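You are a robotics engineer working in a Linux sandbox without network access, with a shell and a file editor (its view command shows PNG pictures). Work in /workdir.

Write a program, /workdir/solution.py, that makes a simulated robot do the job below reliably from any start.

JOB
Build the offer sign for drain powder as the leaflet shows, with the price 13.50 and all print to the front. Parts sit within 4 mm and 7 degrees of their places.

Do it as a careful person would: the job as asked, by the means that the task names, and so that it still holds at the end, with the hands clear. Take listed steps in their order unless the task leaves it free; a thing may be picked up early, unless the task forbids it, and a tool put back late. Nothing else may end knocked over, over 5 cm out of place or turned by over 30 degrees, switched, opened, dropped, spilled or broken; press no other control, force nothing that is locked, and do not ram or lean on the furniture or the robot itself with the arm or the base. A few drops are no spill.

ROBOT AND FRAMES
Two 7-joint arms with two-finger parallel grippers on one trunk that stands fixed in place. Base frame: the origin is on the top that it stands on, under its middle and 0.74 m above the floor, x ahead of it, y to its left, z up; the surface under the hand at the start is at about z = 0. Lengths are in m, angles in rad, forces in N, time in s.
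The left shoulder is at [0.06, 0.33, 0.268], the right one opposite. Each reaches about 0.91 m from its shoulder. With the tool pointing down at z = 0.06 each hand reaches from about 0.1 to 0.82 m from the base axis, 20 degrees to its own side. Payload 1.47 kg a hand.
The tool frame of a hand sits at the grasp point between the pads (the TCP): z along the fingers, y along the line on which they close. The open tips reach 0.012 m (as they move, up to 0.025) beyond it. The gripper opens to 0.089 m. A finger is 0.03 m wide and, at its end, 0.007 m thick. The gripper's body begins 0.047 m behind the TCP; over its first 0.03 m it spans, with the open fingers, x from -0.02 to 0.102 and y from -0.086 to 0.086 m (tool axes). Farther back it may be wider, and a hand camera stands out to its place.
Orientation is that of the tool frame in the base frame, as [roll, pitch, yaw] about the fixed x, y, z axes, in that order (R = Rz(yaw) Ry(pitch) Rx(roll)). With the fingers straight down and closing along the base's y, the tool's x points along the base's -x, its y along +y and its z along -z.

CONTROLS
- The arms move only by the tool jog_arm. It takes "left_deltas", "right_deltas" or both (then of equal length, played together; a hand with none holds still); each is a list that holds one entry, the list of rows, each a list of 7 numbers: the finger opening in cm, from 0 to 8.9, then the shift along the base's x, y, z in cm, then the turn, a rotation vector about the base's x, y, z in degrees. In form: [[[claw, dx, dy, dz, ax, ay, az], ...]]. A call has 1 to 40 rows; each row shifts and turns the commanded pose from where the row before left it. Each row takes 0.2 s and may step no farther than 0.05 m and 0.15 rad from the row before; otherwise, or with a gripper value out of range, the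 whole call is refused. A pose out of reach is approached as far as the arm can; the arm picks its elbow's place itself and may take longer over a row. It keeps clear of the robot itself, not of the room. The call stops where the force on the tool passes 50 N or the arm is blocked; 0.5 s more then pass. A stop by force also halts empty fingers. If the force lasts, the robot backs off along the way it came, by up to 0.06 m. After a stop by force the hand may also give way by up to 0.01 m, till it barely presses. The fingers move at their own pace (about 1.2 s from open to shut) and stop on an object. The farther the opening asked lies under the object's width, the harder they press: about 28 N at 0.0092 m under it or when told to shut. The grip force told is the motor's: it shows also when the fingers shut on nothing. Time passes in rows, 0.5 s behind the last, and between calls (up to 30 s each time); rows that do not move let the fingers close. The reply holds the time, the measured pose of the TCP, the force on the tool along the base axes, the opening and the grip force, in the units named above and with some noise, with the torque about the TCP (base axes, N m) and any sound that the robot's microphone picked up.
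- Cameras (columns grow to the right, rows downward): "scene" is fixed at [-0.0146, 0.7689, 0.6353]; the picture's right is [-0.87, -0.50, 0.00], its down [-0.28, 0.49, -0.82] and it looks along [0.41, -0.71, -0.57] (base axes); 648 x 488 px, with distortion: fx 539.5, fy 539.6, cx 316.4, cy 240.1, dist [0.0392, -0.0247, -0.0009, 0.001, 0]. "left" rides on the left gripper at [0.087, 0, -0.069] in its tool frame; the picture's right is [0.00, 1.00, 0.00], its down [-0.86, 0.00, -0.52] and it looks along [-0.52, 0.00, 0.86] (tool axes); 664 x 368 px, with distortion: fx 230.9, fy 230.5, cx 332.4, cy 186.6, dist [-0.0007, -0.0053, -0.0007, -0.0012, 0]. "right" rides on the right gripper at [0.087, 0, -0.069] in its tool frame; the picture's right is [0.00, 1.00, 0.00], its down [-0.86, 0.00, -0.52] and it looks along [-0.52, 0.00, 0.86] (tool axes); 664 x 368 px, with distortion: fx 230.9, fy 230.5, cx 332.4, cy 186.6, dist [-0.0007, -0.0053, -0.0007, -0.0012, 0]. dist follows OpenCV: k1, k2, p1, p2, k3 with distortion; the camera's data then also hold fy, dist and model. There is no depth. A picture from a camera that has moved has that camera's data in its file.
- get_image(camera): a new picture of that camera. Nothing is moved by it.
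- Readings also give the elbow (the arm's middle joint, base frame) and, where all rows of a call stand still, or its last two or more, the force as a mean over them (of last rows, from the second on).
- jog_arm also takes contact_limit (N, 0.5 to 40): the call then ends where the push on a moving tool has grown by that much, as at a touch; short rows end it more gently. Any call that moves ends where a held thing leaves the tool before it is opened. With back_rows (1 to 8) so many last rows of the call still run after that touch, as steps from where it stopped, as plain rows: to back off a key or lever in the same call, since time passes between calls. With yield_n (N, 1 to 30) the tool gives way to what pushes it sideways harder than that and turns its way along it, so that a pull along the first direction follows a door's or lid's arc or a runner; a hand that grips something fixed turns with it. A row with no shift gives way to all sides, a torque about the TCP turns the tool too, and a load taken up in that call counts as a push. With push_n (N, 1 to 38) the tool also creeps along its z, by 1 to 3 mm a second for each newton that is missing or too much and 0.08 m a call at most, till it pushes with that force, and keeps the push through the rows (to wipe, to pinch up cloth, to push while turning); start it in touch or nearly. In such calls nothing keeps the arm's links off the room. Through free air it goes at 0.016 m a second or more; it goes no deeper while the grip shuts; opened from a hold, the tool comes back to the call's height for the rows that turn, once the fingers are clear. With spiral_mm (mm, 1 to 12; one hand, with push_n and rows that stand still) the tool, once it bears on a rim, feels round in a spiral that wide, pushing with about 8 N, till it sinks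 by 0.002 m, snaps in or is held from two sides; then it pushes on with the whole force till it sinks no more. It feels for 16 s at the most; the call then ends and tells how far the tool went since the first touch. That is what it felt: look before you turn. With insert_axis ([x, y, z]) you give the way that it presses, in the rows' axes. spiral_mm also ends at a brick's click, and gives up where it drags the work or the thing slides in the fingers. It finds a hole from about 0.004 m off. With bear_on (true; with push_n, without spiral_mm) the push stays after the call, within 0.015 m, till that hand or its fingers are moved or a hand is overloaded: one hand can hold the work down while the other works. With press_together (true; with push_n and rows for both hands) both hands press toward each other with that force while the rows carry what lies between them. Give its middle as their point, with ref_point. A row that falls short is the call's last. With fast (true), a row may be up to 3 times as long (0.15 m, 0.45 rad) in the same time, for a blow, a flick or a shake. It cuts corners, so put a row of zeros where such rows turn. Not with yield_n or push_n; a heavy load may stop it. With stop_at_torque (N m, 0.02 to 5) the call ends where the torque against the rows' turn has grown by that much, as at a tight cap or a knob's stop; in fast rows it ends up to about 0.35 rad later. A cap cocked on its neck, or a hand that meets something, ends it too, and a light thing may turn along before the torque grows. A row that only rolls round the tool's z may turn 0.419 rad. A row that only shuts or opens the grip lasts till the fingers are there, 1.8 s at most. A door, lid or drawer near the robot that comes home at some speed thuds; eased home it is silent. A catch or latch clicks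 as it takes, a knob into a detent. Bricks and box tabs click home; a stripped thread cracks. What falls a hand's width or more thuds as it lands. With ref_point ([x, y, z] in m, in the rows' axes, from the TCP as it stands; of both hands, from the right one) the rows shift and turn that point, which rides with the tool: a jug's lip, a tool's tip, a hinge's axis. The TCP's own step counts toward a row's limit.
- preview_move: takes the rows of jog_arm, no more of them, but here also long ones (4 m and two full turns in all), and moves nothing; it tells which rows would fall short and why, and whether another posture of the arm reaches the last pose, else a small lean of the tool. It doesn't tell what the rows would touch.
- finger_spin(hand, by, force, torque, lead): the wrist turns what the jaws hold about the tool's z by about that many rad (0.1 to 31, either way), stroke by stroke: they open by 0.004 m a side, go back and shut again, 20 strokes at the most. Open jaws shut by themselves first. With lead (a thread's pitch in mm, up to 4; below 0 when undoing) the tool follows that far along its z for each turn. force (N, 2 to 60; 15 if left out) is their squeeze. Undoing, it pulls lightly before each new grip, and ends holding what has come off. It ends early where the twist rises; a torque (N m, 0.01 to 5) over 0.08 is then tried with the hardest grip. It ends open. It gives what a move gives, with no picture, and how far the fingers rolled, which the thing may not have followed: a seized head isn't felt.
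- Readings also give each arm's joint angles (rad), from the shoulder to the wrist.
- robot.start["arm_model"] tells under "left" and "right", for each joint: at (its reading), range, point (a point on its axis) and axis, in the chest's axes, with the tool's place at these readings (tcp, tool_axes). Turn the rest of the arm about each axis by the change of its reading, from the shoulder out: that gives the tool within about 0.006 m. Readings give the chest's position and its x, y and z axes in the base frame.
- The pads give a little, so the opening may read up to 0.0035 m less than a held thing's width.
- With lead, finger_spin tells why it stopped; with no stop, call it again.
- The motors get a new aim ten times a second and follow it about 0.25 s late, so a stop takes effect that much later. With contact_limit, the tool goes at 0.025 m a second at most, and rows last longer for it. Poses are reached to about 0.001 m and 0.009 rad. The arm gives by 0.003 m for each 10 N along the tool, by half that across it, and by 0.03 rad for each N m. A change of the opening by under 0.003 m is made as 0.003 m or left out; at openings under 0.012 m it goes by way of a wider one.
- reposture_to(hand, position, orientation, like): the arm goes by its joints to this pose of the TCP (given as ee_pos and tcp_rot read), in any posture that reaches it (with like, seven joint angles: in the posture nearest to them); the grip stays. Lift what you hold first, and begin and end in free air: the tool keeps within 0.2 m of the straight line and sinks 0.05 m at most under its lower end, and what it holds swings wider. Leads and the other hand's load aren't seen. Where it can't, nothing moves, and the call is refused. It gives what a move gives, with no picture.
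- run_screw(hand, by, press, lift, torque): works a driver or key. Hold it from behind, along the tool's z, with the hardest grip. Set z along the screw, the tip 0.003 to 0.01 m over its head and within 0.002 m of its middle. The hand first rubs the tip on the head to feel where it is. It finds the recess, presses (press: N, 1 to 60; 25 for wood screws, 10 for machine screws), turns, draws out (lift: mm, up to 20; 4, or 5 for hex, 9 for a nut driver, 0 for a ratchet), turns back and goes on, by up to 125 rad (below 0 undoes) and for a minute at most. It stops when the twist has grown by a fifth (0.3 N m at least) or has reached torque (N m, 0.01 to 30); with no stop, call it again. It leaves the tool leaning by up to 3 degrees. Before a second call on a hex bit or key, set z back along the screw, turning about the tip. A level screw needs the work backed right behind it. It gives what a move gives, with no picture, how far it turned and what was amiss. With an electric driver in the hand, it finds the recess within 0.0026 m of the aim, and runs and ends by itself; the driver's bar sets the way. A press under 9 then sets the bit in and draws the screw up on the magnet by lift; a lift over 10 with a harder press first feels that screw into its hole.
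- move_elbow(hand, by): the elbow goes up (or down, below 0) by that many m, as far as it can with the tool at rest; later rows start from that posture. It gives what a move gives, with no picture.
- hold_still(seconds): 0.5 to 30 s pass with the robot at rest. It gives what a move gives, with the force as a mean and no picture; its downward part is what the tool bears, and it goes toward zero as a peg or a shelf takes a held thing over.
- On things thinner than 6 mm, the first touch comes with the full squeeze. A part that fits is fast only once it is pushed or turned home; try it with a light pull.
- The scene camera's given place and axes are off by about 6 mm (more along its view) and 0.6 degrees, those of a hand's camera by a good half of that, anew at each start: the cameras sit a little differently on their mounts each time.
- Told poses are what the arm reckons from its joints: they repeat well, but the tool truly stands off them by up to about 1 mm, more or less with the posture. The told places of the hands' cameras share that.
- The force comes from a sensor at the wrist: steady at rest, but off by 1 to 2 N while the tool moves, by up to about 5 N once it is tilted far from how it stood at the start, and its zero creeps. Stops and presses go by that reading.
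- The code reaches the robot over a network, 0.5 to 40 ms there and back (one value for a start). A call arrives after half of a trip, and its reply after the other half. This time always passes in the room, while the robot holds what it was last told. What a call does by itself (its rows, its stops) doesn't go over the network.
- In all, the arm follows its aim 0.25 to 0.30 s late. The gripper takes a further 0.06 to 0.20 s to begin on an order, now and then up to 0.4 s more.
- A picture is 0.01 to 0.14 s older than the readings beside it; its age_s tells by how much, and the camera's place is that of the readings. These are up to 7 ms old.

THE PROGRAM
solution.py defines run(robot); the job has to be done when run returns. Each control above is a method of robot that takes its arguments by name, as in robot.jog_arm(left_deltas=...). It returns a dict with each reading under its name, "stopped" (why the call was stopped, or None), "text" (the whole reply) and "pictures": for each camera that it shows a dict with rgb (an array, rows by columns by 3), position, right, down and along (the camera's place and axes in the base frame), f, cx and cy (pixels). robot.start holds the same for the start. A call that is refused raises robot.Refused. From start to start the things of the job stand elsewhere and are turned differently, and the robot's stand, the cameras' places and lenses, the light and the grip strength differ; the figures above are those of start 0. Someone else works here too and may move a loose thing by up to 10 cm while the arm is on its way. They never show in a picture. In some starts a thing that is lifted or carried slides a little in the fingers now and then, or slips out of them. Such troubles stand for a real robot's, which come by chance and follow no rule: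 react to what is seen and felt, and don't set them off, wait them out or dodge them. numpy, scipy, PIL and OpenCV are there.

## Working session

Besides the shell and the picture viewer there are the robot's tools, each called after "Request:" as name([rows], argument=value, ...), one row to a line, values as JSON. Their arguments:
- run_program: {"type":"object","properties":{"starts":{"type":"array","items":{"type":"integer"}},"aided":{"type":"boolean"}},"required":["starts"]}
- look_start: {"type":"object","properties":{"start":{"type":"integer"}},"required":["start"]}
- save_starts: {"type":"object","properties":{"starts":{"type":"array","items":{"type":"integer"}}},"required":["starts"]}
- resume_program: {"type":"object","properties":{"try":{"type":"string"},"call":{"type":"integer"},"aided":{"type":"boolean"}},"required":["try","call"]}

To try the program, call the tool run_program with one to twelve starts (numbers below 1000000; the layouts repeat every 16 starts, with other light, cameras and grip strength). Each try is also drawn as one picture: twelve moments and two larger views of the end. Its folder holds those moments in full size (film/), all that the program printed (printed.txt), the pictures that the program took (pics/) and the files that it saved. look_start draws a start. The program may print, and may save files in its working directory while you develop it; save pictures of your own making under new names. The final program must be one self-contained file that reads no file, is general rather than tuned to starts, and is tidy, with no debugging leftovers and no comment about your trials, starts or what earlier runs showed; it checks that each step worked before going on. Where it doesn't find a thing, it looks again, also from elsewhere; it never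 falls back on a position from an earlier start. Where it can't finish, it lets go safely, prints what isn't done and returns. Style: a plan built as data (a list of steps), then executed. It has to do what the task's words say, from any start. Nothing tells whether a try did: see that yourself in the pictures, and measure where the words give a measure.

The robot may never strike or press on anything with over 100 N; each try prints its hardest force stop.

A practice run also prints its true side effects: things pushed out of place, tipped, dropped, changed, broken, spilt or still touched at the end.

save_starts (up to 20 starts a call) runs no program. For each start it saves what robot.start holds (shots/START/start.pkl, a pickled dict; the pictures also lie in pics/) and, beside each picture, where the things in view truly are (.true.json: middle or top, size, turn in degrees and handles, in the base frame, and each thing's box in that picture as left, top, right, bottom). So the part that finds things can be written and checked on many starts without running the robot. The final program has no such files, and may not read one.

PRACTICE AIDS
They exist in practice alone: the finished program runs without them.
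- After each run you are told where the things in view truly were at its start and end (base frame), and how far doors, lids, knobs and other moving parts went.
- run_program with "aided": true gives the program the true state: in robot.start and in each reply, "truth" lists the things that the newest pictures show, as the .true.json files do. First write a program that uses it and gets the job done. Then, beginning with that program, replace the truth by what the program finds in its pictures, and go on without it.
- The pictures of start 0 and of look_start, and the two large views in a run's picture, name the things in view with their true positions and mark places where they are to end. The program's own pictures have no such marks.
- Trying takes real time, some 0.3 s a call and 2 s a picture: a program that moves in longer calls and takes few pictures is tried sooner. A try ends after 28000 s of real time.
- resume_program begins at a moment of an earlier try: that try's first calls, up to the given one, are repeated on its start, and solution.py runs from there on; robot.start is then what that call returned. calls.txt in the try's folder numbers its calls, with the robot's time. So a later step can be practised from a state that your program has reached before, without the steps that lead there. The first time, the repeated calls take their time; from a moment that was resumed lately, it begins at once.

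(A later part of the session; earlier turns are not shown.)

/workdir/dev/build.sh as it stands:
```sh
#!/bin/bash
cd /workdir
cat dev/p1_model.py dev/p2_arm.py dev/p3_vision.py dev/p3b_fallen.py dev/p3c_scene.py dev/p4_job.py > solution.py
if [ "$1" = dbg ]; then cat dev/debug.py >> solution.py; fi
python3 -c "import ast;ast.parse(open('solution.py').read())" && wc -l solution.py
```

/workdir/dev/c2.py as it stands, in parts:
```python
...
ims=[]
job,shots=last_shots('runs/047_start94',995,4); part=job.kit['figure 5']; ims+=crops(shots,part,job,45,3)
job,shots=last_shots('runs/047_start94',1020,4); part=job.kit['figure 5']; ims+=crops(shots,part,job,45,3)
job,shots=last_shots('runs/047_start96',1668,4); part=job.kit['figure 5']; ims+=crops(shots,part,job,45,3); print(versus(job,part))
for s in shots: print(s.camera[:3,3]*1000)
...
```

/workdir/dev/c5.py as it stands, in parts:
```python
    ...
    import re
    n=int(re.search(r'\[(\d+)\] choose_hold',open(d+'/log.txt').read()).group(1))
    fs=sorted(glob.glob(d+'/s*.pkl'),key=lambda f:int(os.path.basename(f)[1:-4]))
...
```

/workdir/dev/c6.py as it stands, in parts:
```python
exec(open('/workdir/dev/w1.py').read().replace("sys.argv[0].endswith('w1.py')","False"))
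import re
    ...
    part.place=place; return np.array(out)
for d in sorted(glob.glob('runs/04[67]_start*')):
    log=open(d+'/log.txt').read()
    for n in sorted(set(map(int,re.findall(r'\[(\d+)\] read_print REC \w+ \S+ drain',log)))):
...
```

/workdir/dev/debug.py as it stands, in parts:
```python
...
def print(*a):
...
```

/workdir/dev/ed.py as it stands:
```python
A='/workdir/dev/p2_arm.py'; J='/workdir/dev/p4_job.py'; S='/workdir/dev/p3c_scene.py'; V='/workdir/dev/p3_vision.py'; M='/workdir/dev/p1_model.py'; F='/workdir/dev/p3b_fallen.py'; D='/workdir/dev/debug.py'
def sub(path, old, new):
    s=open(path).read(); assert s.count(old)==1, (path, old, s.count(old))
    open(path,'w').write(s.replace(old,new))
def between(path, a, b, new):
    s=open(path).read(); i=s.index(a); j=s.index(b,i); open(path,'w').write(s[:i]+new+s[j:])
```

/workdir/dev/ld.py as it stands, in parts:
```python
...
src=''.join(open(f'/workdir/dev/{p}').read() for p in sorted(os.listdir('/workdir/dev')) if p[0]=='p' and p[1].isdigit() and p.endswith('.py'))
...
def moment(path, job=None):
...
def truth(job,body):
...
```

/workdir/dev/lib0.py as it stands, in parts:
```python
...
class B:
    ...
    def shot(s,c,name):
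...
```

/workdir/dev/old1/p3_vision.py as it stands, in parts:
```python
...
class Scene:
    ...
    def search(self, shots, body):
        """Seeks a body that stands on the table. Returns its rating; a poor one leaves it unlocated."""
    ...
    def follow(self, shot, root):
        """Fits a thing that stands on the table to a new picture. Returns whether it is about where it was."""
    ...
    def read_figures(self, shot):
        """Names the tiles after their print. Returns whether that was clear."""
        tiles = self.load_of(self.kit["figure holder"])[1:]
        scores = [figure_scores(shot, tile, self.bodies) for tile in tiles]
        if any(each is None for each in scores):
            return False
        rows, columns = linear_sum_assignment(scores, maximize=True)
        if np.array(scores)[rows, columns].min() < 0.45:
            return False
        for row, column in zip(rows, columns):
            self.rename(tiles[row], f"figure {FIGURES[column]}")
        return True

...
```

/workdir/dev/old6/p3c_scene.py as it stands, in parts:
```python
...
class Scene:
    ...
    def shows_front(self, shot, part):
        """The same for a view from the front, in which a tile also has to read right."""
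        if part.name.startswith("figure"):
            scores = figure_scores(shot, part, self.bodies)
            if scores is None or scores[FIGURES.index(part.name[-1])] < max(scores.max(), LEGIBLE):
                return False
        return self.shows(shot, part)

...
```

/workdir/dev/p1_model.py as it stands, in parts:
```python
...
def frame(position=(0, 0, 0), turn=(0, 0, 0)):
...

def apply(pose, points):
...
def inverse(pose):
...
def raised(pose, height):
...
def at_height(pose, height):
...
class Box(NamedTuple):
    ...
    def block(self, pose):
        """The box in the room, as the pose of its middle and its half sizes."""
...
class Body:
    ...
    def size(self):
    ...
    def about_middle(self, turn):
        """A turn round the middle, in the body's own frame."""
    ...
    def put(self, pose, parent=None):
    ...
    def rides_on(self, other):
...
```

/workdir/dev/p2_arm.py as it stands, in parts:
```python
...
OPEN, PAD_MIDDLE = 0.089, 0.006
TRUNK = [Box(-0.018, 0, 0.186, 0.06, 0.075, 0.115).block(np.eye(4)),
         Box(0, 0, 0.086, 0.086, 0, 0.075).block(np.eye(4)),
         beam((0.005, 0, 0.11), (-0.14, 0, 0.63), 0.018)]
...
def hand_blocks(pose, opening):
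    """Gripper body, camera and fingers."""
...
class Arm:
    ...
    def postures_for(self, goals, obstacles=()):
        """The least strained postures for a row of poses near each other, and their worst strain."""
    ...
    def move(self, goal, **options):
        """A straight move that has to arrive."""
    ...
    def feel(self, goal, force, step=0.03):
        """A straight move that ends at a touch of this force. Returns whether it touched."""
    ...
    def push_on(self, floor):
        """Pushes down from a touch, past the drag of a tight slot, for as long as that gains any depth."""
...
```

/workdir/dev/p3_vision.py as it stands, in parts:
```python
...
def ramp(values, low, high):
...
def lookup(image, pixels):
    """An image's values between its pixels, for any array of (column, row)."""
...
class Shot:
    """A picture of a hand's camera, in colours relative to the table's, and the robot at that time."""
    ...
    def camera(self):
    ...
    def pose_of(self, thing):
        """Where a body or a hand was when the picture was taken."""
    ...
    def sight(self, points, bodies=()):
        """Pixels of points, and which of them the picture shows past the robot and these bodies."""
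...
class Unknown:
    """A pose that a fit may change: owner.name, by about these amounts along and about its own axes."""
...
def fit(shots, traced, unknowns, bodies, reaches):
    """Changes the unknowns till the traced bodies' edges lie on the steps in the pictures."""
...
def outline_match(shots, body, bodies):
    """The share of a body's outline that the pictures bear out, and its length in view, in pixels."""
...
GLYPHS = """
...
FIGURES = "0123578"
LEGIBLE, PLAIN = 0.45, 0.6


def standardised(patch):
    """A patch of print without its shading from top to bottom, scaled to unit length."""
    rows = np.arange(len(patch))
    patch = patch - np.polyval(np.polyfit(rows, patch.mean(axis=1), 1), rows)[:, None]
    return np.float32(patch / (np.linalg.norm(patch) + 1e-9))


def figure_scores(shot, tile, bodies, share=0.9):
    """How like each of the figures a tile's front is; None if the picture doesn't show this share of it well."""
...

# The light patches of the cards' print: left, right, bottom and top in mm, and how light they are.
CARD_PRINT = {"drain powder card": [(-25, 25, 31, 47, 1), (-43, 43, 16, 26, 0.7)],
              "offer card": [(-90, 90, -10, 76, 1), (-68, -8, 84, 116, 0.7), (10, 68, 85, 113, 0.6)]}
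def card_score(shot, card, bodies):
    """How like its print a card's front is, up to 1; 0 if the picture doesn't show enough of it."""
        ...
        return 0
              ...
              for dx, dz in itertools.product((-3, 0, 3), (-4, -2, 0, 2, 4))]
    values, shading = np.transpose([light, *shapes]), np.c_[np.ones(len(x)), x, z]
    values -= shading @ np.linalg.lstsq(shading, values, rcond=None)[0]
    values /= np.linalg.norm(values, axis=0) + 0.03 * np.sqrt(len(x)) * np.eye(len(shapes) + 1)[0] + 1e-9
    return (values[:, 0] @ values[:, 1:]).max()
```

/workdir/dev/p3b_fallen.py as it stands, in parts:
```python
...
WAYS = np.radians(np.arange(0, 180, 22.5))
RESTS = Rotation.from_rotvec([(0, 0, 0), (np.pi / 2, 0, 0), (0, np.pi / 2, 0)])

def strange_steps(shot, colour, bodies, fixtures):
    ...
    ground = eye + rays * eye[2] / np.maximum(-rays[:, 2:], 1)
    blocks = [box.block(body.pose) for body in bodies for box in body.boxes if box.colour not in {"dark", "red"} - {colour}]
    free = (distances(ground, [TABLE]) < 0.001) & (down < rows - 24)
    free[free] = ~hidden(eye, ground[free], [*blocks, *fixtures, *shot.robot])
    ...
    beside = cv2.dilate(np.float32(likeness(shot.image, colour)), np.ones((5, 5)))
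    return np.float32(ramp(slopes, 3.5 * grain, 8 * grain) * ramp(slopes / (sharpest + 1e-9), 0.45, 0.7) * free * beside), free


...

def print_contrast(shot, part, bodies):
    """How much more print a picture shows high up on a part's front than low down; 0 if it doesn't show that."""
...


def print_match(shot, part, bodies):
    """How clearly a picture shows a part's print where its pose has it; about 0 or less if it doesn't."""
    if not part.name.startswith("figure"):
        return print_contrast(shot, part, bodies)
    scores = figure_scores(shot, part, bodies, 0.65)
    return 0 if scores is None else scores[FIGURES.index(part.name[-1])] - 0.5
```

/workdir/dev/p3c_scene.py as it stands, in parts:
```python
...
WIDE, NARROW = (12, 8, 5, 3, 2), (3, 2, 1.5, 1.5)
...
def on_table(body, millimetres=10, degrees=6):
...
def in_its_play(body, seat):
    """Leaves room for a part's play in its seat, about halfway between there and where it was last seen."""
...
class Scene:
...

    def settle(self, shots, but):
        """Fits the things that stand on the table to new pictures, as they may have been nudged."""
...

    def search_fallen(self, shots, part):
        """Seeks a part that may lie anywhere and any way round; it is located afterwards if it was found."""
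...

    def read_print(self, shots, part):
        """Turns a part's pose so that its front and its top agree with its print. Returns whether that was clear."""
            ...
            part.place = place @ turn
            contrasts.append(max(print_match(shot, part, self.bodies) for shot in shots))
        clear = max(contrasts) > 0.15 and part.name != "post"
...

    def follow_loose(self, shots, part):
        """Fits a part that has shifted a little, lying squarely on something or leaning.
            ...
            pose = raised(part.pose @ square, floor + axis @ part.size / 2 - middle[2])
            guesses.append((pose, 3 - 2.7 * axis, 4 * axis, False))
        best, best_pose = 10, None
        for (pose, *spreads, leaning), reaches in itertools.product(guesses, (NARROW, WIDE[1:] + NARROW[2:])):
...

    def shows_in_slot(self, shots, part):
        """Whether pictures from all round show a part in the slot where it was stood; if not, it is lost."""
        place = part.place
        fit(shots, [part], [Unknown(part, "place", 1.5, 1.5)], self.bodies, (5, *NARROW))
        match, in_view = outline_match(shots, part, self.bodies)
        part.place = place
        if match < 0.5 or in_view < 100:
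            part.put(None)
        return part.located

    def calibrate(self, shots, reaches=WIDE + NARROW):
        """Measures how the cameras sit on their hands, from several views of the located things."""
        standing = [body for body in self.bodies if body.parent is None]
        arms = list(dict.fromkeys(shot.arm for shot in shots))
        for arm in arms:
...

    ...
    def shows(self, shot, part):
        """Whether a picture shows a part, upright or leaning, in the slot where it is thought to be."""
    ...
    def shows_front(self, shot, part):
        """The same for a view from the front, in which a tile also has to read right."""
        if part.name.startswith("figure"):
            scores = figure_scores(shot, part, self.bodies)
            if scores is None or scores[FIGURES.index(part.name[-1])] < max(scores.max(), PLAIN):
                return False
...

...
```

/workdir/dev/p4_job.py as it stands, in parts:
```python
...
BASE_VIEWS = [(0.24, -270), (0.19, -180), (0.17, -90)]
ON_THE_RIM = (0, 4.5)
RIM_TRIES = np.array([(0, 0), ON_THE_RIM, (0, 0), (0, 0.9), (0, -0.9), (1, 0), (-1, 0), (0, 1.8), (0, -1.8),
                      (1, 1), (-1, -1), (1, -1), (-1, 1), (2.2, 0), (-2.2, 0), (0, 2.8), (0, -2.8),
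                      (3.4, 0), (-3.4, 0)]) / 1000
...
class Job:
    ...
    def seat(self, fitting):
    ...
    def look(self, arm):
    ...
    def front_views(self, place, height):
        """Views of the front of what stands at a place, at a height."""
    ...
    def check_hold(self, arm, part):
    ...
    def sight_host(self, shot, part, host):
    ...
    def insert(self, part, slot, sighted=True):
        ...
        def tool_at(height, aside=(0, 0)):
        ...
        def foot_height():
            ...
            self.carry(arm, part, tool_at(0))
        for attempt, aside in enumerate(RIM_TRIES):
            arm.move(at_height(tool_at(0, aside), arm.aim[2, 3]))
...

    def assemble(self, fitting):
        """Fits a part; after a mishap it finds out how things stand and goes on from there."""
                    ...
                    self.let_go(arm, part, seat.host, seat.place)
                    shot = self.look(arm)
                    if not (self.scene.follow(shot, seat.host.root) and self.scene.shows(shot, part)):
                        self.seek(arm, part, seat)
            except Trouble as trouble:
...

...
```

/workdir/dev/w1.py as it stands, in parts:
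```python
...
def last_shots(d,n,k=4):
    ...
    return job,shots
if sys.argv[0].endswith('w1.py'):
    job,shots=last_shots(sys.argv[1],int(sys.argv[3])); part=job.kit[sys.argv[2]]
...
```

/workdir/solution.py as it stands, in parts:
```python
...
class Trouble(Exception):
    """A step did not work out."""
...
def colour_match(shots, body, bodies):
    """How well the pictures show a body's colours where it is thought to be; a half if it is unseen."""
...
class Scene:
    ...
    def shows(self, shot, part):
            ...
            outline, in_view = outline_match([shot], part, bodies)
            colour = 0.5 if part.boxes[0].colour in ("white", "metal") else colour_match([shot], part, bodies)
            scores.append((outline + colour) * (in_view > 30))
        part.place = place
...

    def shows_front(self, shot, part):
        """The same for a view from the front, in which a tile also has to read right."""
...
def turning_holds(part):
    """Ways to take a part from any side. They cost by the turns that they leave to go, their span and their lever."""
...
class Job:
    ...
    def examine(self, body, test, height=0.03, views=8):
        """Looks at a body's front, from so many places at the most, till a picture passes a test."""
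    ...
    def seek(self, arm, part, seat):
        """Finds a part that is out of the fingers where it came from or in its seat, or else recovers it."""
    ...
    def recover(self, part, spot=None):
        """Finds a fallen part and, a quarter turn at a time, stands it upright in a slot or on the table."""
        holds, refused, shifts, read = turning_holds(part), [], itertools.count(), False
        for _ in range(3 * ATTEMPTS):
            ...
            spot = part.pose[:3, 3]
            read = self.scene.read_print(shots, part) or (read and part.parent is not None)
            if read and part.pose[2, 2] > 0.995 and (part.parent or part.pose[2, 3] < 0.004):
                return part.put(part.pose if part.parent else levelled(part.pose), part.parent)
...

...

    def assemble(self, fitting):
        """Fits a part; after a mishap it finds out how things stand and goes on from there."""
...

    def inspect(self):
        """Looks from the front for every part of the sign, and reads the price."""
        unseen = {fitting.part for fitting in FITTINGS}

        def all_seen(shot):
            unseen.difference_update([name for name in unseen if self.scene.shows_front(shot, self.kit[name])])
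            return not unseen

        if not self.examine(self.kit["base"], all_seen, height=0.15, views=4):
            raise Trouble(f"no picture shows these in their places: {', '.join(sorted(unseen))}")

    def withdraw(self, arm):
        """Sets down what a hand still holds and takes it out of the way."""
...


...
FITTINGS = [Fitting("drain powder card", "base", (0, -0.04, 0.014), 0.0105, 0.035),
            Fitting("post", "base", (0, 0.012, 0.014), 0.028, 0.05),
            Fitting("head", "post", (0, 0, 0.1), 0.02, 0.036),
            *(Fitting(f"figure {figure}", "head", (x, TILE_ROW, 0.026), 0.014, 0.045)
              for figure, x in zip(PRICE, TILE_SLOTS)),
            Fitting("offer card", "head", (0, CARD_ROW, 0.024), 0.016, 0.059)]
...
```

```bash
cd /workdir; python3 - <<'E'
exec(open('dev/ed.py').read())
between(F,"def print_contrast(","def print_match(",'''def dot_contrast(shot, head, bodies):
    """How much more print a picture shows high up on the head's front than low down; 0 if it doesn't show that."""
    width, depth, height = head.size
    up, across = np.mgrid[0.1:0.9:31j, -1:1:5j]
    spots = np.stack([np.hstack([0.005 * across, 0.42 * width * across]), np.full((31, 10), -depth / 2 - 1e-4),
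                      np.hstack([up, up]) * height], axis=2)
    pose = shot.pose_of(head)
    pixels, seen = shot.sight(apply(pose, spots.reshape(-1, 3)), bodies)
    view = apply(inverse(pose), shot.camera[:3, 3]) - head.middle
    seen = seen.reshape(31, 10)
    if -view[1] < 0.45 * np.linalg.norm(view) or min(seen[:7, :5].mean(), seen[-7:, :5].mean()) < 0.8:
        return 0
    light = np.log(lookup(shot.image[..., 1], pixels) + 0.05).reshape(31, 10)
    ink = np.abs(light - np.median(light[:, 5:][seen[:, 5:]])) * seen
    return ink[-7:, :5].mean() - ink[:7, :5].mean()


''')
s=open(F).read(); i=s.index("def print_match("); open(F,'w').write(s[:i]+'''def print_match(shot, part, bodies):
    """How clearly a picture shows a part's print where its pose has it; above CLEAR if there is no doubt."""
    if part.name in CARD_PRINT:
        return card_score(shot, part, bodies) - 0.4
    if part.name.startswith("figure"):
        scores = figure_scores(shot, part, bodies, 0.6)
        return 0 if scores is None else scores[FIGURES.index(part.name[-1])] - 0.5
    return dot_contrast(shot, part, bodies) if part.name == "head" else 0
''')
sub(F,"RESTS = Rotation","CLEAR = 0.15\nRESTS = Rotation")
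sub(S,"""clear = max(contrasts) > 0.15 and part.name != "post\"""","clear = max(contrasts) > CLEAR")
between(S,"    def settle(","    def search_fallen(",'''    def with_wobbly(self, root):
        return [root, *(body for body in self.wobbly if body.rides_on(root))]

    def settle(self, shots, but):
        """Fits the things that stand on the table to new pictures, as they may have been nudged."""
        bodies = self.bodies
        for body in bodies:
            if body.parent is None and body is not but:
                place, (match, in_view) = body.place, outline_match(shots, body, bodies)
                fit(shots, [body], [on_table(body)], bodies, NARROW if match > 0.7 else WIDE + NARROW[2:])
                if in_view < 200 or outline_match(shots, body, bodies)[0] < max(match, 0.6):
                    body.place = place
        if self.wobbly:
            fit(shots, self.wobbly, [in_its_play(*each) for each in self.wobbly.items()], bodies, (5, *NARROW))

''')
sub(S,'''    def with_wobbly(self, root):
        return [root, *(body for body in self.wobbly if body.rides_on(root))]

''','')
between(S,"    def shows_in_slot(","    def calibrate(",'''    def shows_in_slot(self, shots, part):
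        """Whether pictures of its faces show a part in the slot where it was stood; if not, it is lost."""
        views = [apply(inverse(part.pose), shot.camera[:3, 3]) - part.middle for shot in shots]
        shots = [shot for shot, view in zip(shots, views) if abs(view[1]) > 0.3 * np.linalg.norm(view)]
        place = part.place
        fit(shots, [part], [Unknown(part, "place", 1.5, 1.5)], self.bodies, (5, *NARROW))
        match, in_view = outline_match(shots, part, self.bodies)
        self.DBG = match, in_view
        part.place = place
        if not (match > 0.7 and in_view > 50 or (part.name != "post" and self.read_print(shots, part))):
            part.put(None)
        return part.located

''')
sub(S,"max(print_match(shot, part, self.bodies) for shot in shots))","max((print_match(shot, part, self.bodies) for shot in shots), default=0))")
sub(S,'''        """The same for a view from the front, in which a tile also has to read right."""
''','''        """The same for a view from the front, in which the print of a card or a tile has to read right."""
        if part.name in CARD_PRINT:
            return print_match(shot, part, self.bodies) > CLEAR
''')
sub(S,'''            guesses.append((pose, 3 - 2.7 * axis, 4 * axis, False))
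''','''            along = np.eye(3)[((1 - axis) * part.size).argmax()]
            guesses += [(pose @ frame(shift * along), 3 - 2.7 * axis, 4 * axis, False) for shift in (0, 0.01, -0.01)]
''')
E
cat > dev/c7.py <<'E'
exec(open('/workdir/dev/w1.py').read().replace("sys.argv[0].endswith('w1.py')","False"))
import re,time
np.set_printoptions(precision=1)
for d in sorted(glob.glob('runs/047_start*')):
    log=open(d+'/log.txt').read()
    for n,name,err in re.findall(r'\[(\d+)\] shows_in_slot.*\n.*\n.*read_print REC \w+ \S+ (.*) at .* err (.*)',log)[:9]:
        job,shots=last_shots(d,int(n),4); part=job.kit[name]
        ok=job.scene.follow_loose(shots,part)
        print(d[-2:],n,name[:8],ok,np.round(job.scene.DBG,2).tolist(),ok and job.scene.read_print(shots,part),ok and round(np.degrees(np.arccos(part.pose[2,2]))),re.sub(' +',' ',err))
for n in (1668,1709,1760,1810,1922):
    job,shots=last_shots('runs/047_start96',n,4); part=job.kit['figure 5']; t=time.process_time(); ok=job.scene.follow_loose(shots,part)
    print(n,ok,ok and ((apply(part.pose,part.middle)-truth(job,part)['centre'])*1000,outline_match(shots,part,job.scene.bodies)),time.process_time()-t)
E
python3 dev/c7.py
```

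```text
93 487 drain po True [0.91, 242.96] True 90 [ 3.1 -0. 0.1] tilt 90/90
93 544 drain po False [0.36, 209.32] False False [ -0.2 29.3 -13.4] tilt 0/13
93 1005 figure 0 True [0.97, 134.74] True 0 [ 0.8 0.6 -0.4] tilt 0/0
93 1401 figure 0 False [0.1, 134.8] False False [ 7.2 -25.9 2.2] tilt 0/90
93 1801 figure 0 True [0.97, 134.6] True 180 [ 0.3 1.1 -0.7] tilt 180/180
93 1896 figure 0 True [0.97, 134.69] True 0 [ 0.6 0.1 -0.7] tilt 0/0
94 313 drain po True [0.86, 241.33] True 90 [3.3 2.7 0.3] tilt 90/90
94 498 drain po True [0.94, 218.22] True 180 [ 0.1 -0.1 0.3] tilt 0/180
94 995 figure 5 True [1.0, 129.83] False 0 [-1.8 3.3 2.6] tilt 2/180
94 1020 figure 5 False [0.21, 137.17] False False [ -0.8 -24.7 5.6] tilt 2/68
94 1077 figure 5 False [0.35, 136.86] False False [ 1.2 19.3 4.6] tilt 2/90
94 1112 figure 5 False [0.19, 131.57] False False [ -0.8 -24.7 5.6] tilt 2/63
94 1151 figure 5 False [0.31, 137.13] False False [-0.7 15.4 5.6] tilt 2/113
94 1186 figure 5 False [0.27, 137.03] False False [-0.7 -8.7 5.6] tilt 2/115
94 1221 figure 5 False [0.27, 137.19] False False [-0.8 14.4 5.6] tilt 2/113
95 357 figure 1 True [1.0, 145.24] True 0 [ 1.4 -1.3 -0.6] tilt 0/0
95 713 figure 3 True [1.0, 135.3] True 180 [-0.2 0.4 -0.2] tilt 180/180
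95 1166 figure 5 True [0.96, 135.59] True 0 [-0.4 1.6 -0.5] tilt 0/3
96 269 post True [0.96, 221.9] True 0 [ 0.3 -0. 0.3] tilt 0/180
96 1014 figure 1 True [1.0, 148.07] True 0 [ 0.1 -0.5 0.1] tilt 0/0
96 1419 figure 3 True [0.93, 135.72] True 0 [-0.3 1. -0.3] tilt 0/0
96 1547 figure 3 True [0.86, 135.75] True 0 [ 1. -0.5 -0.7] tilt 0/0
97 419 figure 3 True [0.99, 135.79] True 0 [ 0. 0. -0.3] tilt 0/0
97 696 figure 5 True [0.97, 135.78] True 0 [ 0.8 -0.6 -0.4] tilt 0/1
98 234 drain po True [0.86, 233.82] True 90 [ 0.6 -0.5 0.6] tilt 90/90
98 310 drain po True [0.8, 178.66] True 0 [-0.5 0.6 0.1] tilt 0/0
98 497 post True [0.97, 213.69] True 0 [-0.3 -0.6 0.9] tilt 0/0
98 1075 figure 1 True [0.99, 138.26] True 180 [-0.4 -0.9 -0.2] tilt 180/180
98 1169 figure 1 True [0.94, 138.24] True 0 [-0.5 -1.7 -0.2] tilt 0/0
99 326 figure 1 True [0.97, 130.12] True 1 [-1.2 -0.3 -0.6] tilt 0/0
1668 True (array([ 5.3,  1.4, -0.2]), (np.float64(0.6513172291207509), np.float64(386.01016353279056))) 0.9004532310000002
1709 False False 0.9110457570000001
1760 False False 1.3080227119999996
1810 False False 0.8501835249999985
1922 False False 0.9002264569999987
```

```bash
cd /workdir; python3 - <<'E'
exec(open('dev/ed.py').read())
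sub(S,"""        self.DBG = match, in_view
""","")
sub(S,"""        if not (match > 0.7 and in_view > 50 or (part.name != "post" and self.read_print(shots, part))):""","""        if match < 0.6 or in_view < 50:""")
sub(S,"max((print_match(shot, part, self.bodies) for shot in shots), default=0))","max(print_match(shot, part, self.bodies) for shot in shots))")
sub(S,'''            along = np.eye(3)[((1 - axis) * part.size).argmax()]
            guesses += [(pose @ frame(shift * along), 3 - 2.7 * axis, 4 * axis, False) for shift in (0, 0.01, -0.01)]
''','''            across, along = np.eye(3)[((1 - axis) * part.size).argsort()[1:]]
            guesses += [(pose @ frame(shift), 3 - 2.7 * axis, 4 * axis, False)
                        for shift in (0 * axis, 0.01 * along, -0.01 * along, 0.005 * across, -0.005 * across)]
''')
between(V,"def standardised(","# The light patches",'''def best_correlation(values, shapes, shading):
    """The best correlation of values with any of the shapes, leaving out what the rows of shading explain."""
    columns, shading = np.vstack([values, shapes]).T, np.vstack([np.ones(len(values)), shading]).T
    columns = columns - shading @ np.linalg.lstsq(shading, columns, rcond=None)[0]
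    lengths = np.linalg.norm(columns, axis=0) + 1e-9
    return (columns[:, 0] @ columns[:, 1:] / lengths[1:]).max() / (lengths[0] + 0.03 * np.sqrt(len(values)))


def figure_scores(shot, tile, bodies, share=0.9):
    """How like each of the figures a tile's front is; None if the picture doesn't show this share of it well."""
    pose = shot.pose_of(tile)
    z, x = np.mgrid[0.0635:0.018:-0.001, -0.0135:0.014:0.001]
    pixels, seen = shot.sight(apply(pose, np.c_[x.ravel(), np.full(x.size, -0.0026), z.ravel()]), bodies)
    pixels, seen = pixels.reshape(*x.shape, 2), seen.reshape(x.shape)
    if seen.mean() < share or cv2.contourArea(np.float32(pixels[[0, 0, -1, -1], [0, -1, -1, 0]])) < 120:
        return None
    ink = -np.log(lookup(shot.image, pixels)[..., 1] + 0.05)
    cells = np.array([[[mark == "#" for mark in row] for row in line.split()] for line in GLYPHS.split("\\n")[1:-1]])
    shapes = [cv2.GaussianBlur(cv2.resize(glyph, (22, 40)), (0, 0), 1.5)
              for glyph in np.float32(cells.transpose(1, 0, 2))]
    windows = [np.s_[row:row + 40, column:column + 22] for row in range(7) for column in range(7)]
    return np.array([max(best_correlation(ink[at][seen[at]], shape[seen[at]], z[at][seen[at]]) for at in windows)
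                     for shape in shapes])


''')
between(V,"    values, shading = np.transpose([light","    return (values[:, 0] @","")
sub(V,"    return (values[:, 0] @ values[:, 1:]).max()\n","    return best_correlation(light, shapes, [x, z])\n")
E
cat > dev/c8.py <<'E'
exec(open('/workdir/dev/w1.py').read().replace("sys.argv[0].endswith('w1.py')","False"))
import re,time
new=figure_scores
old={**globals()}; src=open('dev/old7/p3_vision.py').read(); exec(src[src.index('def standardised'):],old); old=old['figure_scores']
def flips(f,shots,part,job):
    place=part.place; out=[]
    for turn in [part.about_middle(t) for t in np.pi*np.eye(4,3,-1)]:
        part.place=place@turn; out.append(max((lambda x:0 if x is None else x[FIGURES.index(part.name[-1])])(f(s,part,job.scene.bodies,.6)) for s in shots))
    part.place=place; return np.int32(np.sort(out)[::-1][:2]*100)
for d in sorted(glob.glob('runs/047_start*')):
    log=open(d+'/log.txt').read()
    for n,name in re.findall(r'\[(\d+)\] read_print REC \w+ \S+ (figure .) at',log)[:12]:
        job,shots=last_shots(d,int(n),4); part=job.kit[name]
        if job.scene.follow_loose(shots,part): print(n,name[-1],flips(old,shots,part,job),flips(new,shots,part,job),round((apply(part.pose,part.middle)-truth(job,part)['centre']).__abs__().max()*1000),end=' | ')
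    print()
for n in (1668,1709,1760,1810,1922):
    job,shots=last_shots('runs/047_start96',n,4); part=job.kit['figure 5']; t=time.process_time(); ok=job.scene.follow_loose(shots,part)
    print(n,ok,ok and ((apply(part.pose,part.middle)-truth(job,part)['centre'])*1000,outline_match(shots,part,job.scene.bodies)[0]),round(time.process_time()-t,1))
E
python3 dev/c8.py
```

```text
902 0 [83  1] [79  1] 1 | 949 0 [83  0] [78  0] 1 | 1005 0 [81  4] [75 14] 1 | 1107 0 [82  5] [77  1] 1 | 1167 0 [81  1] [76  1] 1 | 1321 0 [82  7] [77  7] 12 | 1358 0 [80  4] [73  3] 1 | 1529 0 [22 15] [5 2] 0 | 1568 0 [32 19] [7 3] 1 | 1743 0 [28 23] [5 3] 1 | 1801 0 [71  5] [76  5] 1 | 
750 5 [42 21] [16  4] 0 | 799 5 [45 27] [15  9] 1 | 839 5 [45 26] [21  8] 1 | 889 5 [41 31] [23 10] 1 | 947 5 [43 39] [13  7] 1 | 995 5 [58 33] [79 20] 2 | 
310 1 [31 25] [17 11] 0 | 357 1 [86 50] [76 68] 1 | 500 3 [40 25] [10  6] 1 | 576 3 [47 37] [12  8] 1 | 633 3 [57 32] [13  8] 1 | 671 3 [40 27] [11  6] 1 | 713 3 [67 35] [80 20] 0 | 751 3 [73 36] [67 26] 1 | 801 3 [85 32] [78 14] 1 | 975 5 [73 17] [67 13] 1 | 1053 5 [78 10] [74 10] 1 | 1107 5 [75 11] [71 10] 2 | 
763 1 [76 55] [67 45] 1 | 812 1 [82 48] [71 42] 1 | 916 1 [83 52] [72 45] 1 | 975 1 [83 51] [72 44] 1 | 1014 1 [81 47] [73 65] 1 | 1169 3 [83 15] [79 14] 1 | 1220 3 [83 15] [78 14] 1 | 1346 3 [82 19] [77 17] 1 | 1419 3 [86 35] [80 19] 1 | 1504 3 [71 37] [66 26] 1 | 1547 3 [83 22] [77 19] 1 | 
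324 3 [51 12] [10  2] 1 | 363 3 [48 15] [11  2] 1 | 419 3 [80 32] [76 22] 0 | 537 5 [48 34] [13  9] 1 | 601 5 [34 33] [6 6] 1 | 639 5 [52 21] [13  5] 0 | 696 5 [75 34] [72 27] 1 | 
989 1 [43 27] [10  8] 1 | 1027 1 [27 21] [6 5] 1 | 1075 1 [74 65] [80 60] 1 | 1123 1 [84 56] [76 50] 1 | 1169 1 [79 49] [73 62] 1 | 
278 1 [86 64] [79 57] 1 | 326 1 [83 57] [76 65] 2 | 
1668 True (array([  2.3, -10.6,  -0.2]), np.float64(0.7141664219787749)) 1.2
1709 True (array([ 0.2, -0.2, -0.3]), np.float64(0.8376792931790296)) 1.2
1760 False False 1.9
1810 True (array([ 0.2, -0.3, -0.2]), np.float64(0.767768366271884)) 1.1
1922 False False 1.2
```

```bash
cd /workdir; python3 - <<'E'
exec(open('dev/ed.py').read())
between(V,"def figure_scores(","# The light patches",'''def figure_scores(shot, tile, bodies, share=0.9):
    """How like each of the figures a tile's front is; None if the picture doesn't show this share of the print well."""
    z, x = np.mgrid[0.0635:0.002:-0.001, -0.0135:0.014:0.001]
    spots = apply(shot.pose_of(tile), np.c_[x.ravel(), np.full(x.size, -0.0026), z.ravel()])
    pixels, seen = shot.sight(spots, bodies)
    pixels, seen = pixels.reshape(*x.shape, 2), seen.reshape(x.shape)
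    if seen[:46].mean() < share or cv2.contourArea(np.float32(pixels[[0, 0, -1, -1], [0, -1, -1, 0]])) < 160:
        return None
    ink = -np.log(lookup(shot.image, pixels[seen])[:, 1] + 0.05)
    cells = np.array([[[mark == "#" for mark in row] for row in line.split()] for line in GLYPHS.split("\\n")[1:-1]])
    scores = []
    for glyph in np.float32(cells.transpose(1, 0, 2)):
        shape = cv2.GaussianBlur(np.pad(cv2.resize(glyph, (22, 40)), ((3, 19), (3, 3))), (0, 0), 1.5)
        shapes = [np.roll(shape, shift, (0, 1))[seen] for shift in itertools.product(range(-3, 4), repeat=2)]
        scores.append(best_correlation(ink, shapes, z[seen]))
    return np.array(scores)


''')
E
sed -i "s/flips(old,shots,part,job),//; s/^for n in (1668.*/for n in ():/" dev/c8.py
cat > dev/c9.py <<'E'
exec(open('/workdir/dev/w1.py').read().replace("sys.argv[0].endswith('w1.py')","False"))
import re,time
new=figure_scores
old={**globals()}; src=open('dev/old7/p3_vision.py').read(); exec(src[src.index('def standardised'):],old); old=old['figure_scores']
def pair(s,p,B):
    out=[]
    for f in (old,new):
        x=f(s,p,B); k=FIGURES.index(p.name[-1])
        if x is None: return None
        out+=[x[k],np.delete(x,k).max()]
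    return out
S=[]
for d in sorted(glob.glob('runs/04[67]_start*')):
    log=open(d+'/log.txt').read()
    n=int(re.search(r'\[(\d+)\] choose_hold',log).group(1))
    fs=sorted(glob.glob(d+'/s*.pkl'),key=lambda f:int(os.path.basename(f)[1:-4]))
    ref,_=moment([f for f in fs if int(os.path.basename(f)[1:-4])>n][0]); job,(s,)=last_shots(d,n,1)
    ref.scene.follow(s,ref.kit['figure holder'])
    S+=[pair(s,ref.kit['figure '+k],ref.scene.bodies) for k in FIGURES]
    for n,name in re.findall(r'\[(\d+)\] shows_front \w+ (figure .) \[',log):
        job,(s,)=last_shots(d,int(n),1); p=job.kit[name]; job.scene.follow(s,p.root); t=truth(job,p); r=pair(s,p,job.scene.bodies)
        there=t and np.abs(apply(p.pose,p.middle)-t['centre']).max()<.004 and t['tilt']<8
        if r: print(f"{'T' if there else 'F'}{name[-1]}",np.int32(np.array(r)*100),end=' ')
S=np.array([x for x in S if x]); np.set_printoptions(precision=2)
print('\nsurvey',len(S),'true min/5%/median',np.percentile(S[:,[0,2]],[0,5,50],axis=0).T,'margin',np.percentile(S[:,[0,2]]-S[:,[1,3]],[0,5,50],axis=0).T)
E
python3 dev/c8.py > /tmp/a & python3 dev/c9.py; wait; cat /tmp/a
```

```text
F5 [ 0  4 -4  2] F5 [5 4 5 3] F5 [11  2  7  1] F5 [ 29  37 -10  -4] F5 [29 38  0  6] F5 [34 41 -7 -3] F1 [-2  8 -4  5] F1 [16 23  7 11] F1 [3 7 1 5] F1 [  6  25 -11   3] F1 [  9  26 -13   1] F1 [  6  32 -15   2] F1 [ 0  4 -2  3] F1 [16 17 11 16] F1 [ 5  9  6 10] F1 [ 7 23 -8  1] F1 [14 26 -8  6] F1 [  6  34 -13   5] F5 [0 5 1 4] F5 [1 2 5 7] F5 [ 8  4 12 12] F5 [25 36 -3  4] F5 [33 38 -5 -1] F5 [37 38  0  3] F5 [-6  7 -4  6] F5 [5 4 7 8] F5 [6 2 8 6] F5 [29 44  0  8] F5 [ 26  43 -10  -2] F5 [33 42 -2  3] T5 [82 57 82 64] T0 [83 56 86 67] T1 [83 38 70 35] T3 [84 59 86 67] T1 [84 34 74 37] T3 [83 59 86 69] F0 [3 4 5 5] F0 [1 8 4 9] F0 [-1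 14  5 15] F0 [  8  38 -22  -2] F0 [ 19  39 -23  -3] F0 [ 20  43 -14   3] F0 [3 8 4 7] F0 [4 6 8 9] F0 [ 0 10  6 15] F0 [  7  41 -24  -4] F0 [25 34  0 11] F0 [  9  41 -26  -2] F0 [ 6 13  4  9] F0 [ 1 10 10 12] F0 [-3 14  5 14] F0 [ 15  41 -24  -3] F0 [  2  53 -27  -3] F0 [  0  40 -26  -2] T3 [82 59 85 68] T5 [80 59 82 66] T1 [82 37 71 36] T0 [85 56 86 68] F5 [ 0  2 -4  1] F5 [2 2 2 0] F5 [ 8  4 10  7] F5 [ 28  41 -10  -3] F5 [36 41  2  6] F1 [-3  8 -2  5] F1 [17 28 11 19] F1 [ 1  6  7 14] F1 [ 9 36 -5 11] F1 [  2  41 -10  10] F1 [  9  29 -13   4] F3 [0 5 3 5] F3 [-10   4   2  12] F3 [-7  5  6 15] F3 [24 36 -8  4] F3 [ 22  36 -10   6] F3 [ 23  29 -14   1] F5 [ 0  6 -4  3] F5 [ 3  5  9 12] F5 [7 4 9 7] F5 [30 36 -9 -5] F5 [29 37 -1  3] F5 [28 42 -6  0] T0 [84 55 82 63] T1 [87 44 59 30] T3 [88 57 82 60] T5 [86 56 80 60] F1 [-1  5 -3  5] F1 [15 20 10 19] F1 [0 6 0 5] F1 [  7  33 -12   3] F1 [  6  33 -12   5] F1 [  9  31 -12   3] F3 [ 0  6 -2  6] F3 [-5  6 -2  9] F3 [-2  8  2  8] F3 [ 13  30 -12   2] F3 [ 20  37 -13   4] F3 [ 18  36 -10   6] F3 [55 40 17 16] F3 [45 48 13 14] F3 [55 43 17 19] F3 [5 5 1 3] F3 [-5  5 -1  6] F3 [0 9 0 6] F5 [3 7 0 5] F5 [3 5 6 5] F5 [8 5 6 4] F5 [27 38  0  7] F5 [ 28  42 -11  -3] F5 [33 41 -4  0] F3 [1 3 0 2] F3 [-8  5 -2  8] F3 [-5  5  0  7] F3 [20 35 -8  6] F3 [ 23  33 -14   4] F3 [ 23  40 -15   2] F5 [ 0  6 -1  4] F5 [5 2 4 1] F5 [8 3 6 2] F5 [26 38 -9 -2] F5 [29 38 -1  2] F5 [33 41 -7 -1] T3 [84 59 86 68] T1 [81 36 69 34] T0 [84 55 86 67] T5 [79 56 82 67] F1 [-1  8  0  7] F1 [23 31 10 16] F1 [5 9 4 8] F1 [  9  32 -12   4] F1 [  8  30 -15   3] F1 [ 15  36 -11   2] T5 [64 52 74 67] T3 [73 55 80 68] T1 [81 28 74 32] T0 [79 48 85 65] T5 [66 54 76 68] T3 [74 57 81 68] T0 [78 47 84 65] F1 [-3  2 -3  2] F1 [21 23 10 15] F1 [0 5 1 6] F1 [ 8 36 -8 10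] F1 [14 36 -6 13] F1 [18 34 -8  5] T3 [84 59 85 66] T0 [82 54 83 64] T1 [83 34 73 35] T5 [83 56 83 63] 
survey 126 true min/5%/median [[0.77 0.8  0.83]
 [0.71 0.72 0.84]] margin [[0.11 0.14 0.25]
 [0.11 0.12 0.17]]

902 0 [88 24] 1 | 949 0 [88 25] 1 | 1005 0 [82 17] 1 | 1107 0 [86 21] 1 | 1167 0 [87 25] 1 | 1321 0 [87 29] 12 | 1358 0 [83 21] 1 | 1529 0 [2 1] 0 | 1568 0 [6 5] 1 | 1743 0 [7 5] 1 | 1801 0 [85 24] 1 | 
750 5 [7 7] 0 | 799 5 [21  0] 1 | 839 5 [9 6] 1 | 889 5 [24 13] 1 | 947 5 [10  5] 1 | 995 5 [80 17] 2 | 
310 1 [0 0] 0 | 357 1 [65 46] 1 | 500 3 [7 4] 1 | 576 3 [6 4] 1 | 633 3 [9 4] 1 | 671 3 [7 6] 1 | 713 3 [85 22] 0 | 751 3 [76 30] 1 | 801 3 [83 18] 1 | 975 5 [76 22] 1 | 1053 5 [83 23] 1 | 1107 5 [82 25] 2 | 
763 1 [60 31] 1 | 812 1 [66 39] 1 | 916 1 [69 43] 1 | 975 1 [69 41] 1 | 1014 1 [60 42] 1 | 1169 3 [86 23] 1 | 1220 3 [86 22] 1 | 1346 3 [85 26] 1 | 1419 3 [82 19] 1 | 1504 3 [74 32] 1 | 1547 3 [83 20] 1 | 
324 3 [5 0] 1 | 363 3 [8 3] 1 | 419 3 [86 25] 0 | 537 5 [6 5] 1 | 601 5 [8 7] 1 | 639 5 [10  9] 0 | 696 5 [82 21] 1 | 
989 1 [11 10] 1 | 1027 1 [6 4] 1 | 1075 1 [78 56] 1 | 1123 1 [72 45] 1 | 1169 1 [67 46] 1 | 
278 1 [78 49] 1 | 326 1 [70 48] 2 | 
```

```bash
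cd /workdir; python3 - <<'E'
exec(open('dev/ed.py').read())
sub(V,"LEGIBLE, PLAIN = 0.45, 0.6","LEGIBLE = 0.5")
sub(F,"CLEAR = 0.15\n","")
s=open(F).read(); i=s.index("def print_match("); open(F,'w').write(s[:i]+'''def print_match(shot, part, bodies):
    """How clearly a picture shows a part's print where its pose has it; above LEGIBLE if there is no doubt."""
    if part.name in CARD_PRINT:
        return card_score(shot, part, bodies)
    if part.name.startswith("figure"):
        scores = figure_scores(shot, part, bodies, 0.6)
        return 0 if scores is None else scores[FIGURES.index(part.name[-1])]
    return 3 * dot_contrast(shot, part, bodies) if part.name == "head" else 0
''')
sub(S,"max(contrasts) > CLEAR","max(contrasts) > LEGIBLE")
sub(S,"print_match(shot, part, self.bodies) > CLEAR","card_score(shot, part, self.bodies) > LEGIBLE")
sub(S,"max(scores.max(), PLAIN)","max(scores.max(), LEGIBLE)")
sub(J,"ON_THE_RIM = (0, 4.5)","ON_THE_RIM = (0, 4)")
between(J,"        for attempt, aside in enumerate(RIM_TRIES):","    def assemble(",'''        for attempt, aside in enumerate(RIM_TRIES * (1, -1 if slot.place[1, 3] > 0 else 1)):
            arm.move(at_height(tool_at(0, aside), arm.aim[2, 3]))
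            if not arm.feel(tool_at(rim + 0.012, aside), 6):
                if sighted and not part.thick:
                    self.sight_host(self.look(arm), part, host)
                arm.move(at_height(tool_at(0, aside), arm.aim[2, 3]))
                if not arm.feel(tool_at(rim + 0.007, aside), 6):
                    arm.feel(tool_at(-0.01, aside), 4, 0.0012)
            arm.push_on(tool_at(-0.01)[2, 3])
            self.check_hold(arm, part)
            if foot_height() < -0.008:  # Nothing has stopped it, so it is beside the slot.
                arm.move(raised(arm.aim, rim + 0.022))
                return False
            if foot_height() < rim - 0.006:
                return True
            if attempt == 1:
                # A part that has slid in the fingers stops high even in its seat; the rim tells how low it hangs.
                part.put(raised(part.pose, min(rim - foot_height(), 0)), arm)
            arm.move(raised(arm.aim, 0.01 if attempt else rim + 0.008))
        return False

''')
sub(J,"""                    shot = self.look(arm)
                    if not (self.scene.follow(shot, seat.host.root) and self.scene.shows(shot, part)):
""","""                    shot = self.look(arm)
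                    if not (self.scene.follow(shot, seat.host.root) and self.scene.shows_from_above(shot, part)):
""")
E
grep -h "insert True" runs/04[2-7]*/log.txt | sed -E 's/.*\[ *([-0-9.]+) +([-0-9.]+) +([-0-9.]+) *\] t.*/\3/' | sort -n | awk '{a[NR]=$1} END{print NR, a[1],a[2],a[3],a[4],a[5],a[6],"...",a[NR-5],a[NR-4],a[NR-3],a[NR-2],a[NR-1],a[NR]}'; grep -A4 -E "insert True.* -([4-9]|1[0-9])\.[0-9] *\] t" runs/04[2-7]*/log.txt | grep -E "insert|shows " | cut -c1-150
```

```text
122 -11.2 -10. -9.4 -7.5 -7.2 -4.2 ... 4.1 4.4 4.5 4.9 5.5 5.6
runs/046_start91/log.txt:   [233] insert True [-1.2 -0.  -4.1] t 381.3
runs/046_start91/log.txt-   [236] shows True figure 1 0.81 figure 1 err [0.7 0.5 0.6] yaw -0.9 tilt 0
runs/047_start93/log.txt:   [572] insert True [-0.1  0.4 -4.2] t 945.7
runs/047_start93/log.txt-   [575] shows True drain powder card 0.62 drain powder card err [ 0.2 28.  -7.5] yaw -0.1 tilt 9
runs/047_start93/log.txt:   [1440] insert True [ 0.9  2.1 -7.2] t 2507.6
runs/047_start93/log.txt-   [1444] shows False figure 0 0.04 figure 0 err [ 28.9  79.6 170.2] yaw -86.2 tilt 90
runs/047_start94/log.txt:   [1052] insert True [ 4.5  1.1 -9.4] t 1792.4
runs/047_start94/log.txt:   [1954] insert True [12.2  4.4 -7.5] t 3320.9
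runs/047_start98/log.txt:   [1349] insert True [ -0.3   5.8 -11.2] t 2225.8
runs/047_start98/log.txt-   [1352] shows True offer card 0.38 offer card err [-84.9  -3.7 192.3] yaw -0.9 tilt 97
```

```bash
cd /workdir; python3 - <<'E'
exec(open('dev/ed.py').read())
sub(J,"""                    shot = self.look(arm)
                    if not (self.scene.follow(shot, seat.host.root) and self.scene.shows_from_above(shot, part)):
                        self.seek(arm, part, seat)
""","""                    self.confirm(arm, part, seat)
""")
sub(J,"""    def assemble(self, fitting):""","""    def confirm(self, arm, part, seat):
        \"\"\"Makes sure that a part just let go stands in its seat. Of a card, only the front tells that.\"\"\"
        shot = self.look(arm)
        if not (self.scene.follow(shot, seat.host.root) and self.scene.shows(shot, part)) or part.name in CARD_PRINT:
            self.seek(arm, part, seat)

    def assemble(self, fitting):""")
sub(J,"holds, refused, shifts, read = turning_holds(part), [], itertools.count(), False","holds, refused, shifts = turning_holds(part), [], itertools.count()")
sub(J,"""            read = self.scene.read_print(shots, part) or (read and part.parent is not None)
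            if read and part.pose[2, 2] > 0.995 and (part.parent or part.pose[2, 3] < 0.004):""","""            read = self.scene.read_print(shots, part)
            if read and part.pose[2, 2] > 0.995 and (part.parent or part.pose[2, 3] < 0.004):""")
between(J,"    def inspect(self):","    def withdraw(",'''    def inspect(self):
        """Looks from the front for every part of the sign, and reads its print."""
        unseen = {fitting.part for fitting in FITTINGS}

        def tick_off(shot):
            unseen.difference_update([name for name in unseen if self.scene.shows_front(shot, self.kit[name])])
            return not unseen

        if not any(self.examine(self.kit["base"], tick_off, height, views=3) for height in (0.15, 0.05)):
            raise Trouble(f"no picture shows these in their places: {', '.join(sorted(unseen))}")

''')
sub(S,'''            colour = 0.5 if part.boxes[0].colour in ("white", "metal") else colour_match([shot], part, bodies)
''','''            colour = 0.5 if part.boxes[0].colour in ("white", "metal") else colour_match([shot], part, bodies)
''')
E
dev/build.sh; awk 'length>120{print FILENAME": "FNR": "length}' dev/p[1-4]*_*.py; python3 -m pyflakes solution.py 2>&1 | head; python3 - <<'E'
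import ast,re
s=open('/workdir/solution.py').read(); t=ast.parse(s)
names=[n.name for n in ast.walk(t) if isinstance(n,(ast.FunctionDef,ast.ClassDef))]+[x.id for n in t.body if isinstance(n,ast.Assign) for y in n.targets for x in ast.walk(y) if isinstance(x,ast.Name)]
print([n for n in names if len(re.findall(r'\b'+n+r'\b',s))<2])
E
grep -n "#" solution.py | grep -v -- "-----" | grep -v '[.#]\{8\}'
```

```text
2114 solution.py
dev/p3b_fallen.py: 17: 124
dev/p3b_fallen.py: 35: 127
python3.13: No module named pyflakes
[]
283:        self.limits[5, 0] = 0  # The wrist is never flipped over.
922:    cells = np.array([[[mark == "#" for mark in row] for row in line.split()] for line in GLYPHS.split("\n")[1:-1]])
931:# The light patches of the cards' print: left, right, bottom and top in mm, and how light they are.
1670:            # Across a slope, the lower finger would meet the ground before a thin edge.
1907:                    # The tips come forward as they close.
2026:            if foot_height() < -0.008:  # Nothing has stopped it, so it is beside the slot.
2032:                # A part that has slid in the fingers stops high even in its seat; the rim tells how low it hangs.
2106:        except Exception as trouble:  # Whatever has gone wrong, the hands are still to be cleared.
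```

```bash
cd /workdir; python3 - <<'E'
exec(open('dev/ed.py').read())
sub(F,"""    blocks = [box.block(body.pose) for body in bodies for box in body.boxes if box.colour not in {"dark", "red"} - {colour}]
""","""    plain = {"dark", "red"} - {colour}
    blocks = [box.block(body.pose) for body in bodies for box in body.boxes if box.colour not in plain]
""")
sub(F,"""    return np.float32(ramp(slopes, 3.5 * grain, 8 * grain) * ramp(slopes / (sharpest + 1e-9), 0.45, 0.7) * free * beside), free
""","""    steps = ramp(slopes, 3.5 * grain, 8 * grain) * ramp(slopes / (sharpest + 1e-9), 0.45, 0.7)
    return np.float32(steps * free * beside), free
""")
E
dev/build.sh
cat > dev/c10.py <<'E'
exec(open('/workdir/dev/w1.py').read().replace("sys.argv[0].endswith('w1.py')","False"))
import re
for d in sorted(glob.glob('runs/04[67]_start*')):
    log=open(d+'/log.txt').read(); n=int(re.search(r'\[(\d+)\] follow True card holder',log).group(1))
    job,(s,)=last_shots(d,n,1); out=[]
    for f in FITTINGS:
        p=job.kit[f.part]; p.parent,p.place=job.seat(f)[:2]
        if f.part in CARD_PRINT:
            ok=[]
            for arm,pose in job.front_views(p.pose,.03):
                if np.isfinite(arm.postures_for([pose])[1]):
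                    s.told=pose@inverse(s.arm.pose)@Shot(s.lens,s.arm).told; s.robot=hand_blocks(pose,OPEN)[2:]+TRUNK
                    z,x=np.mgrid[4:p.size[2]*1000-3:4,4-p.size[0]*500:p.size[0]*500-3:4].reshape(2,-1)
                    v=apply(inverse(p.pose),s.camera[:3,3])-p.middle
                    ok.append(f"{s.sight(apply(p.pose,np.c_[x,0*x-1.6,z]/1000),job.scene.bodies)[1].mean():.1f}/{-v[1]/np.linalg.norm(v):.2f}")
            out.append((len(ok),*ok[:3]))
    print(d[-2:],np.round(job.kit['base'].pose[:2,3]*100),*out)
E
export OMP_NUM_THREADS=1; python3 dev/c10.py & (timeout 250 python3 dev/mock.py runs/046_start89 160 drain_powder_card 2>&1 | tail -8 > /tmp/m); wait; cat /tmp/m
```

```text
2116 solution.py
83 [ 32. -10.] (12, '0.8/0.63', '0.8/0.57', '0.8/0.58') (12, '0.6/0.69', '0.6/0.62', '0.6/0.63')
84 [32. 10.] (12, '0.8/0.63', '0.8/0.57', '0.8/0.57') (12, '0.6/0.69', '0.6/0.62', '0.6/0.63')
85 [ 32. -15.] (10, '0.8/0.65', '0.8/0.58', '0.8/0.48') (12, '0.6/0.71', '0.6/0.65', '0.6/0.64')
86 [27.  5.] (12, '0.8/0.63', '0.8/0.57', '0.8/0.56') (12, '0.6/0.69', '0.6/0.63', '0.6/0.62')
87 [27. -5.] (12, '0.8/0.63', '0.8/0.57', '0.8/0.57') (12, '0.6/0.69', '0.6/0.63', '0.6/0.62')
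88 [22.  5.] (12, '0.8/0.64', '0.8/0.58', '0.8/0.58') (12, '0.6/0.70', '0.6/0.63', '0.6/0.63')
89 [32. -0.] (12, '0.8/0.63', '0.8/0.57', '0.8/0.57') (12, '0.6/0.69', '0.6/0.63', '0.6/0.63')
90 [32. -0.] (12, '0.8/0.63', '0.8/0.57', '0.8/0.57') (12, '0.6/0.69', '0.6/0.63', '0.6/0.62')
91 [ 27. -15.] (12, '0.8/0.63', '0.8/0.57', '0.8/0.58') (12, '0.6/0.69', '0.6/0.62', '0.6/0.63')
92 [32. 10.] (12, '0.8/0.63', '0.8/0.57', '0.8/0.57') (12, '0.6/0.69', '0.6/0.63', '0.6/0.62')
00 [32. 10.] (12, '0.8/0.63', '0.8/0.57', '0.8/0.57') (12, '0.6/0.69', '0.6/0.62', '0.6/0.63')
93 [ 32. -20.] (10, '0.8/0.64', '0.8/0.58', '0.8/0.46') (11, '0.6/0.70', '0.6/0.63', '0.7/0.52')
94 [32.  5.] (12, '0.8/0.62', '0.8/0.57', '0.8/0.56') (12, '0.6/0.68', '0.6/0.62', '0.6/0.62')
95 [ 32. -10.] (12, '0.8/0.63', '0.8/0.57', '0.8/0.56') (12, '0.6/0.69', '0.6/0.62', '0.6/0.62')
96 [32.  5.] (12, '0.8/0.63', '0.8/0.57', '0.8/0.57') (12, '0.6/0.69', '0.6/0.63', '0.6/0.62')
97 [32. 10.] (12, '0.8/0.63', '0.8/0.57', '0.8/0.57') (12, '0.6/0.69', '0.6/0.63', '0.6/0.62')
98 [ 27. -10.] (12, '0.8/0.63', '0.8/0.57', '0.8/0.57') (12, '0.6/0.69', '0.6/0.63', '0.6/0.63')
99 [ 32. -10.] (12, '0.8/0.62', '0.8/0.57', '0.8/0.56') (12, '0.6/0.68', '0.6/0.62', '0.6/0.62')
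loose True True
Traceback (most recent call last):
  File "/workdir/dev/mock.py", line 37, in <module>
    job.recover(part,part.pose[:3,3]); job.assemble(next(f for f in FITTINGS if f.part==name))
                                       ~~~~~~~~~~~~^^^^^^^^^^^^^^^^^^^^^^^^^^^^^^^^^^^^^^^^^^^
  File "sol", line 2070, in assemble
Trouble: it failed 10 times
```

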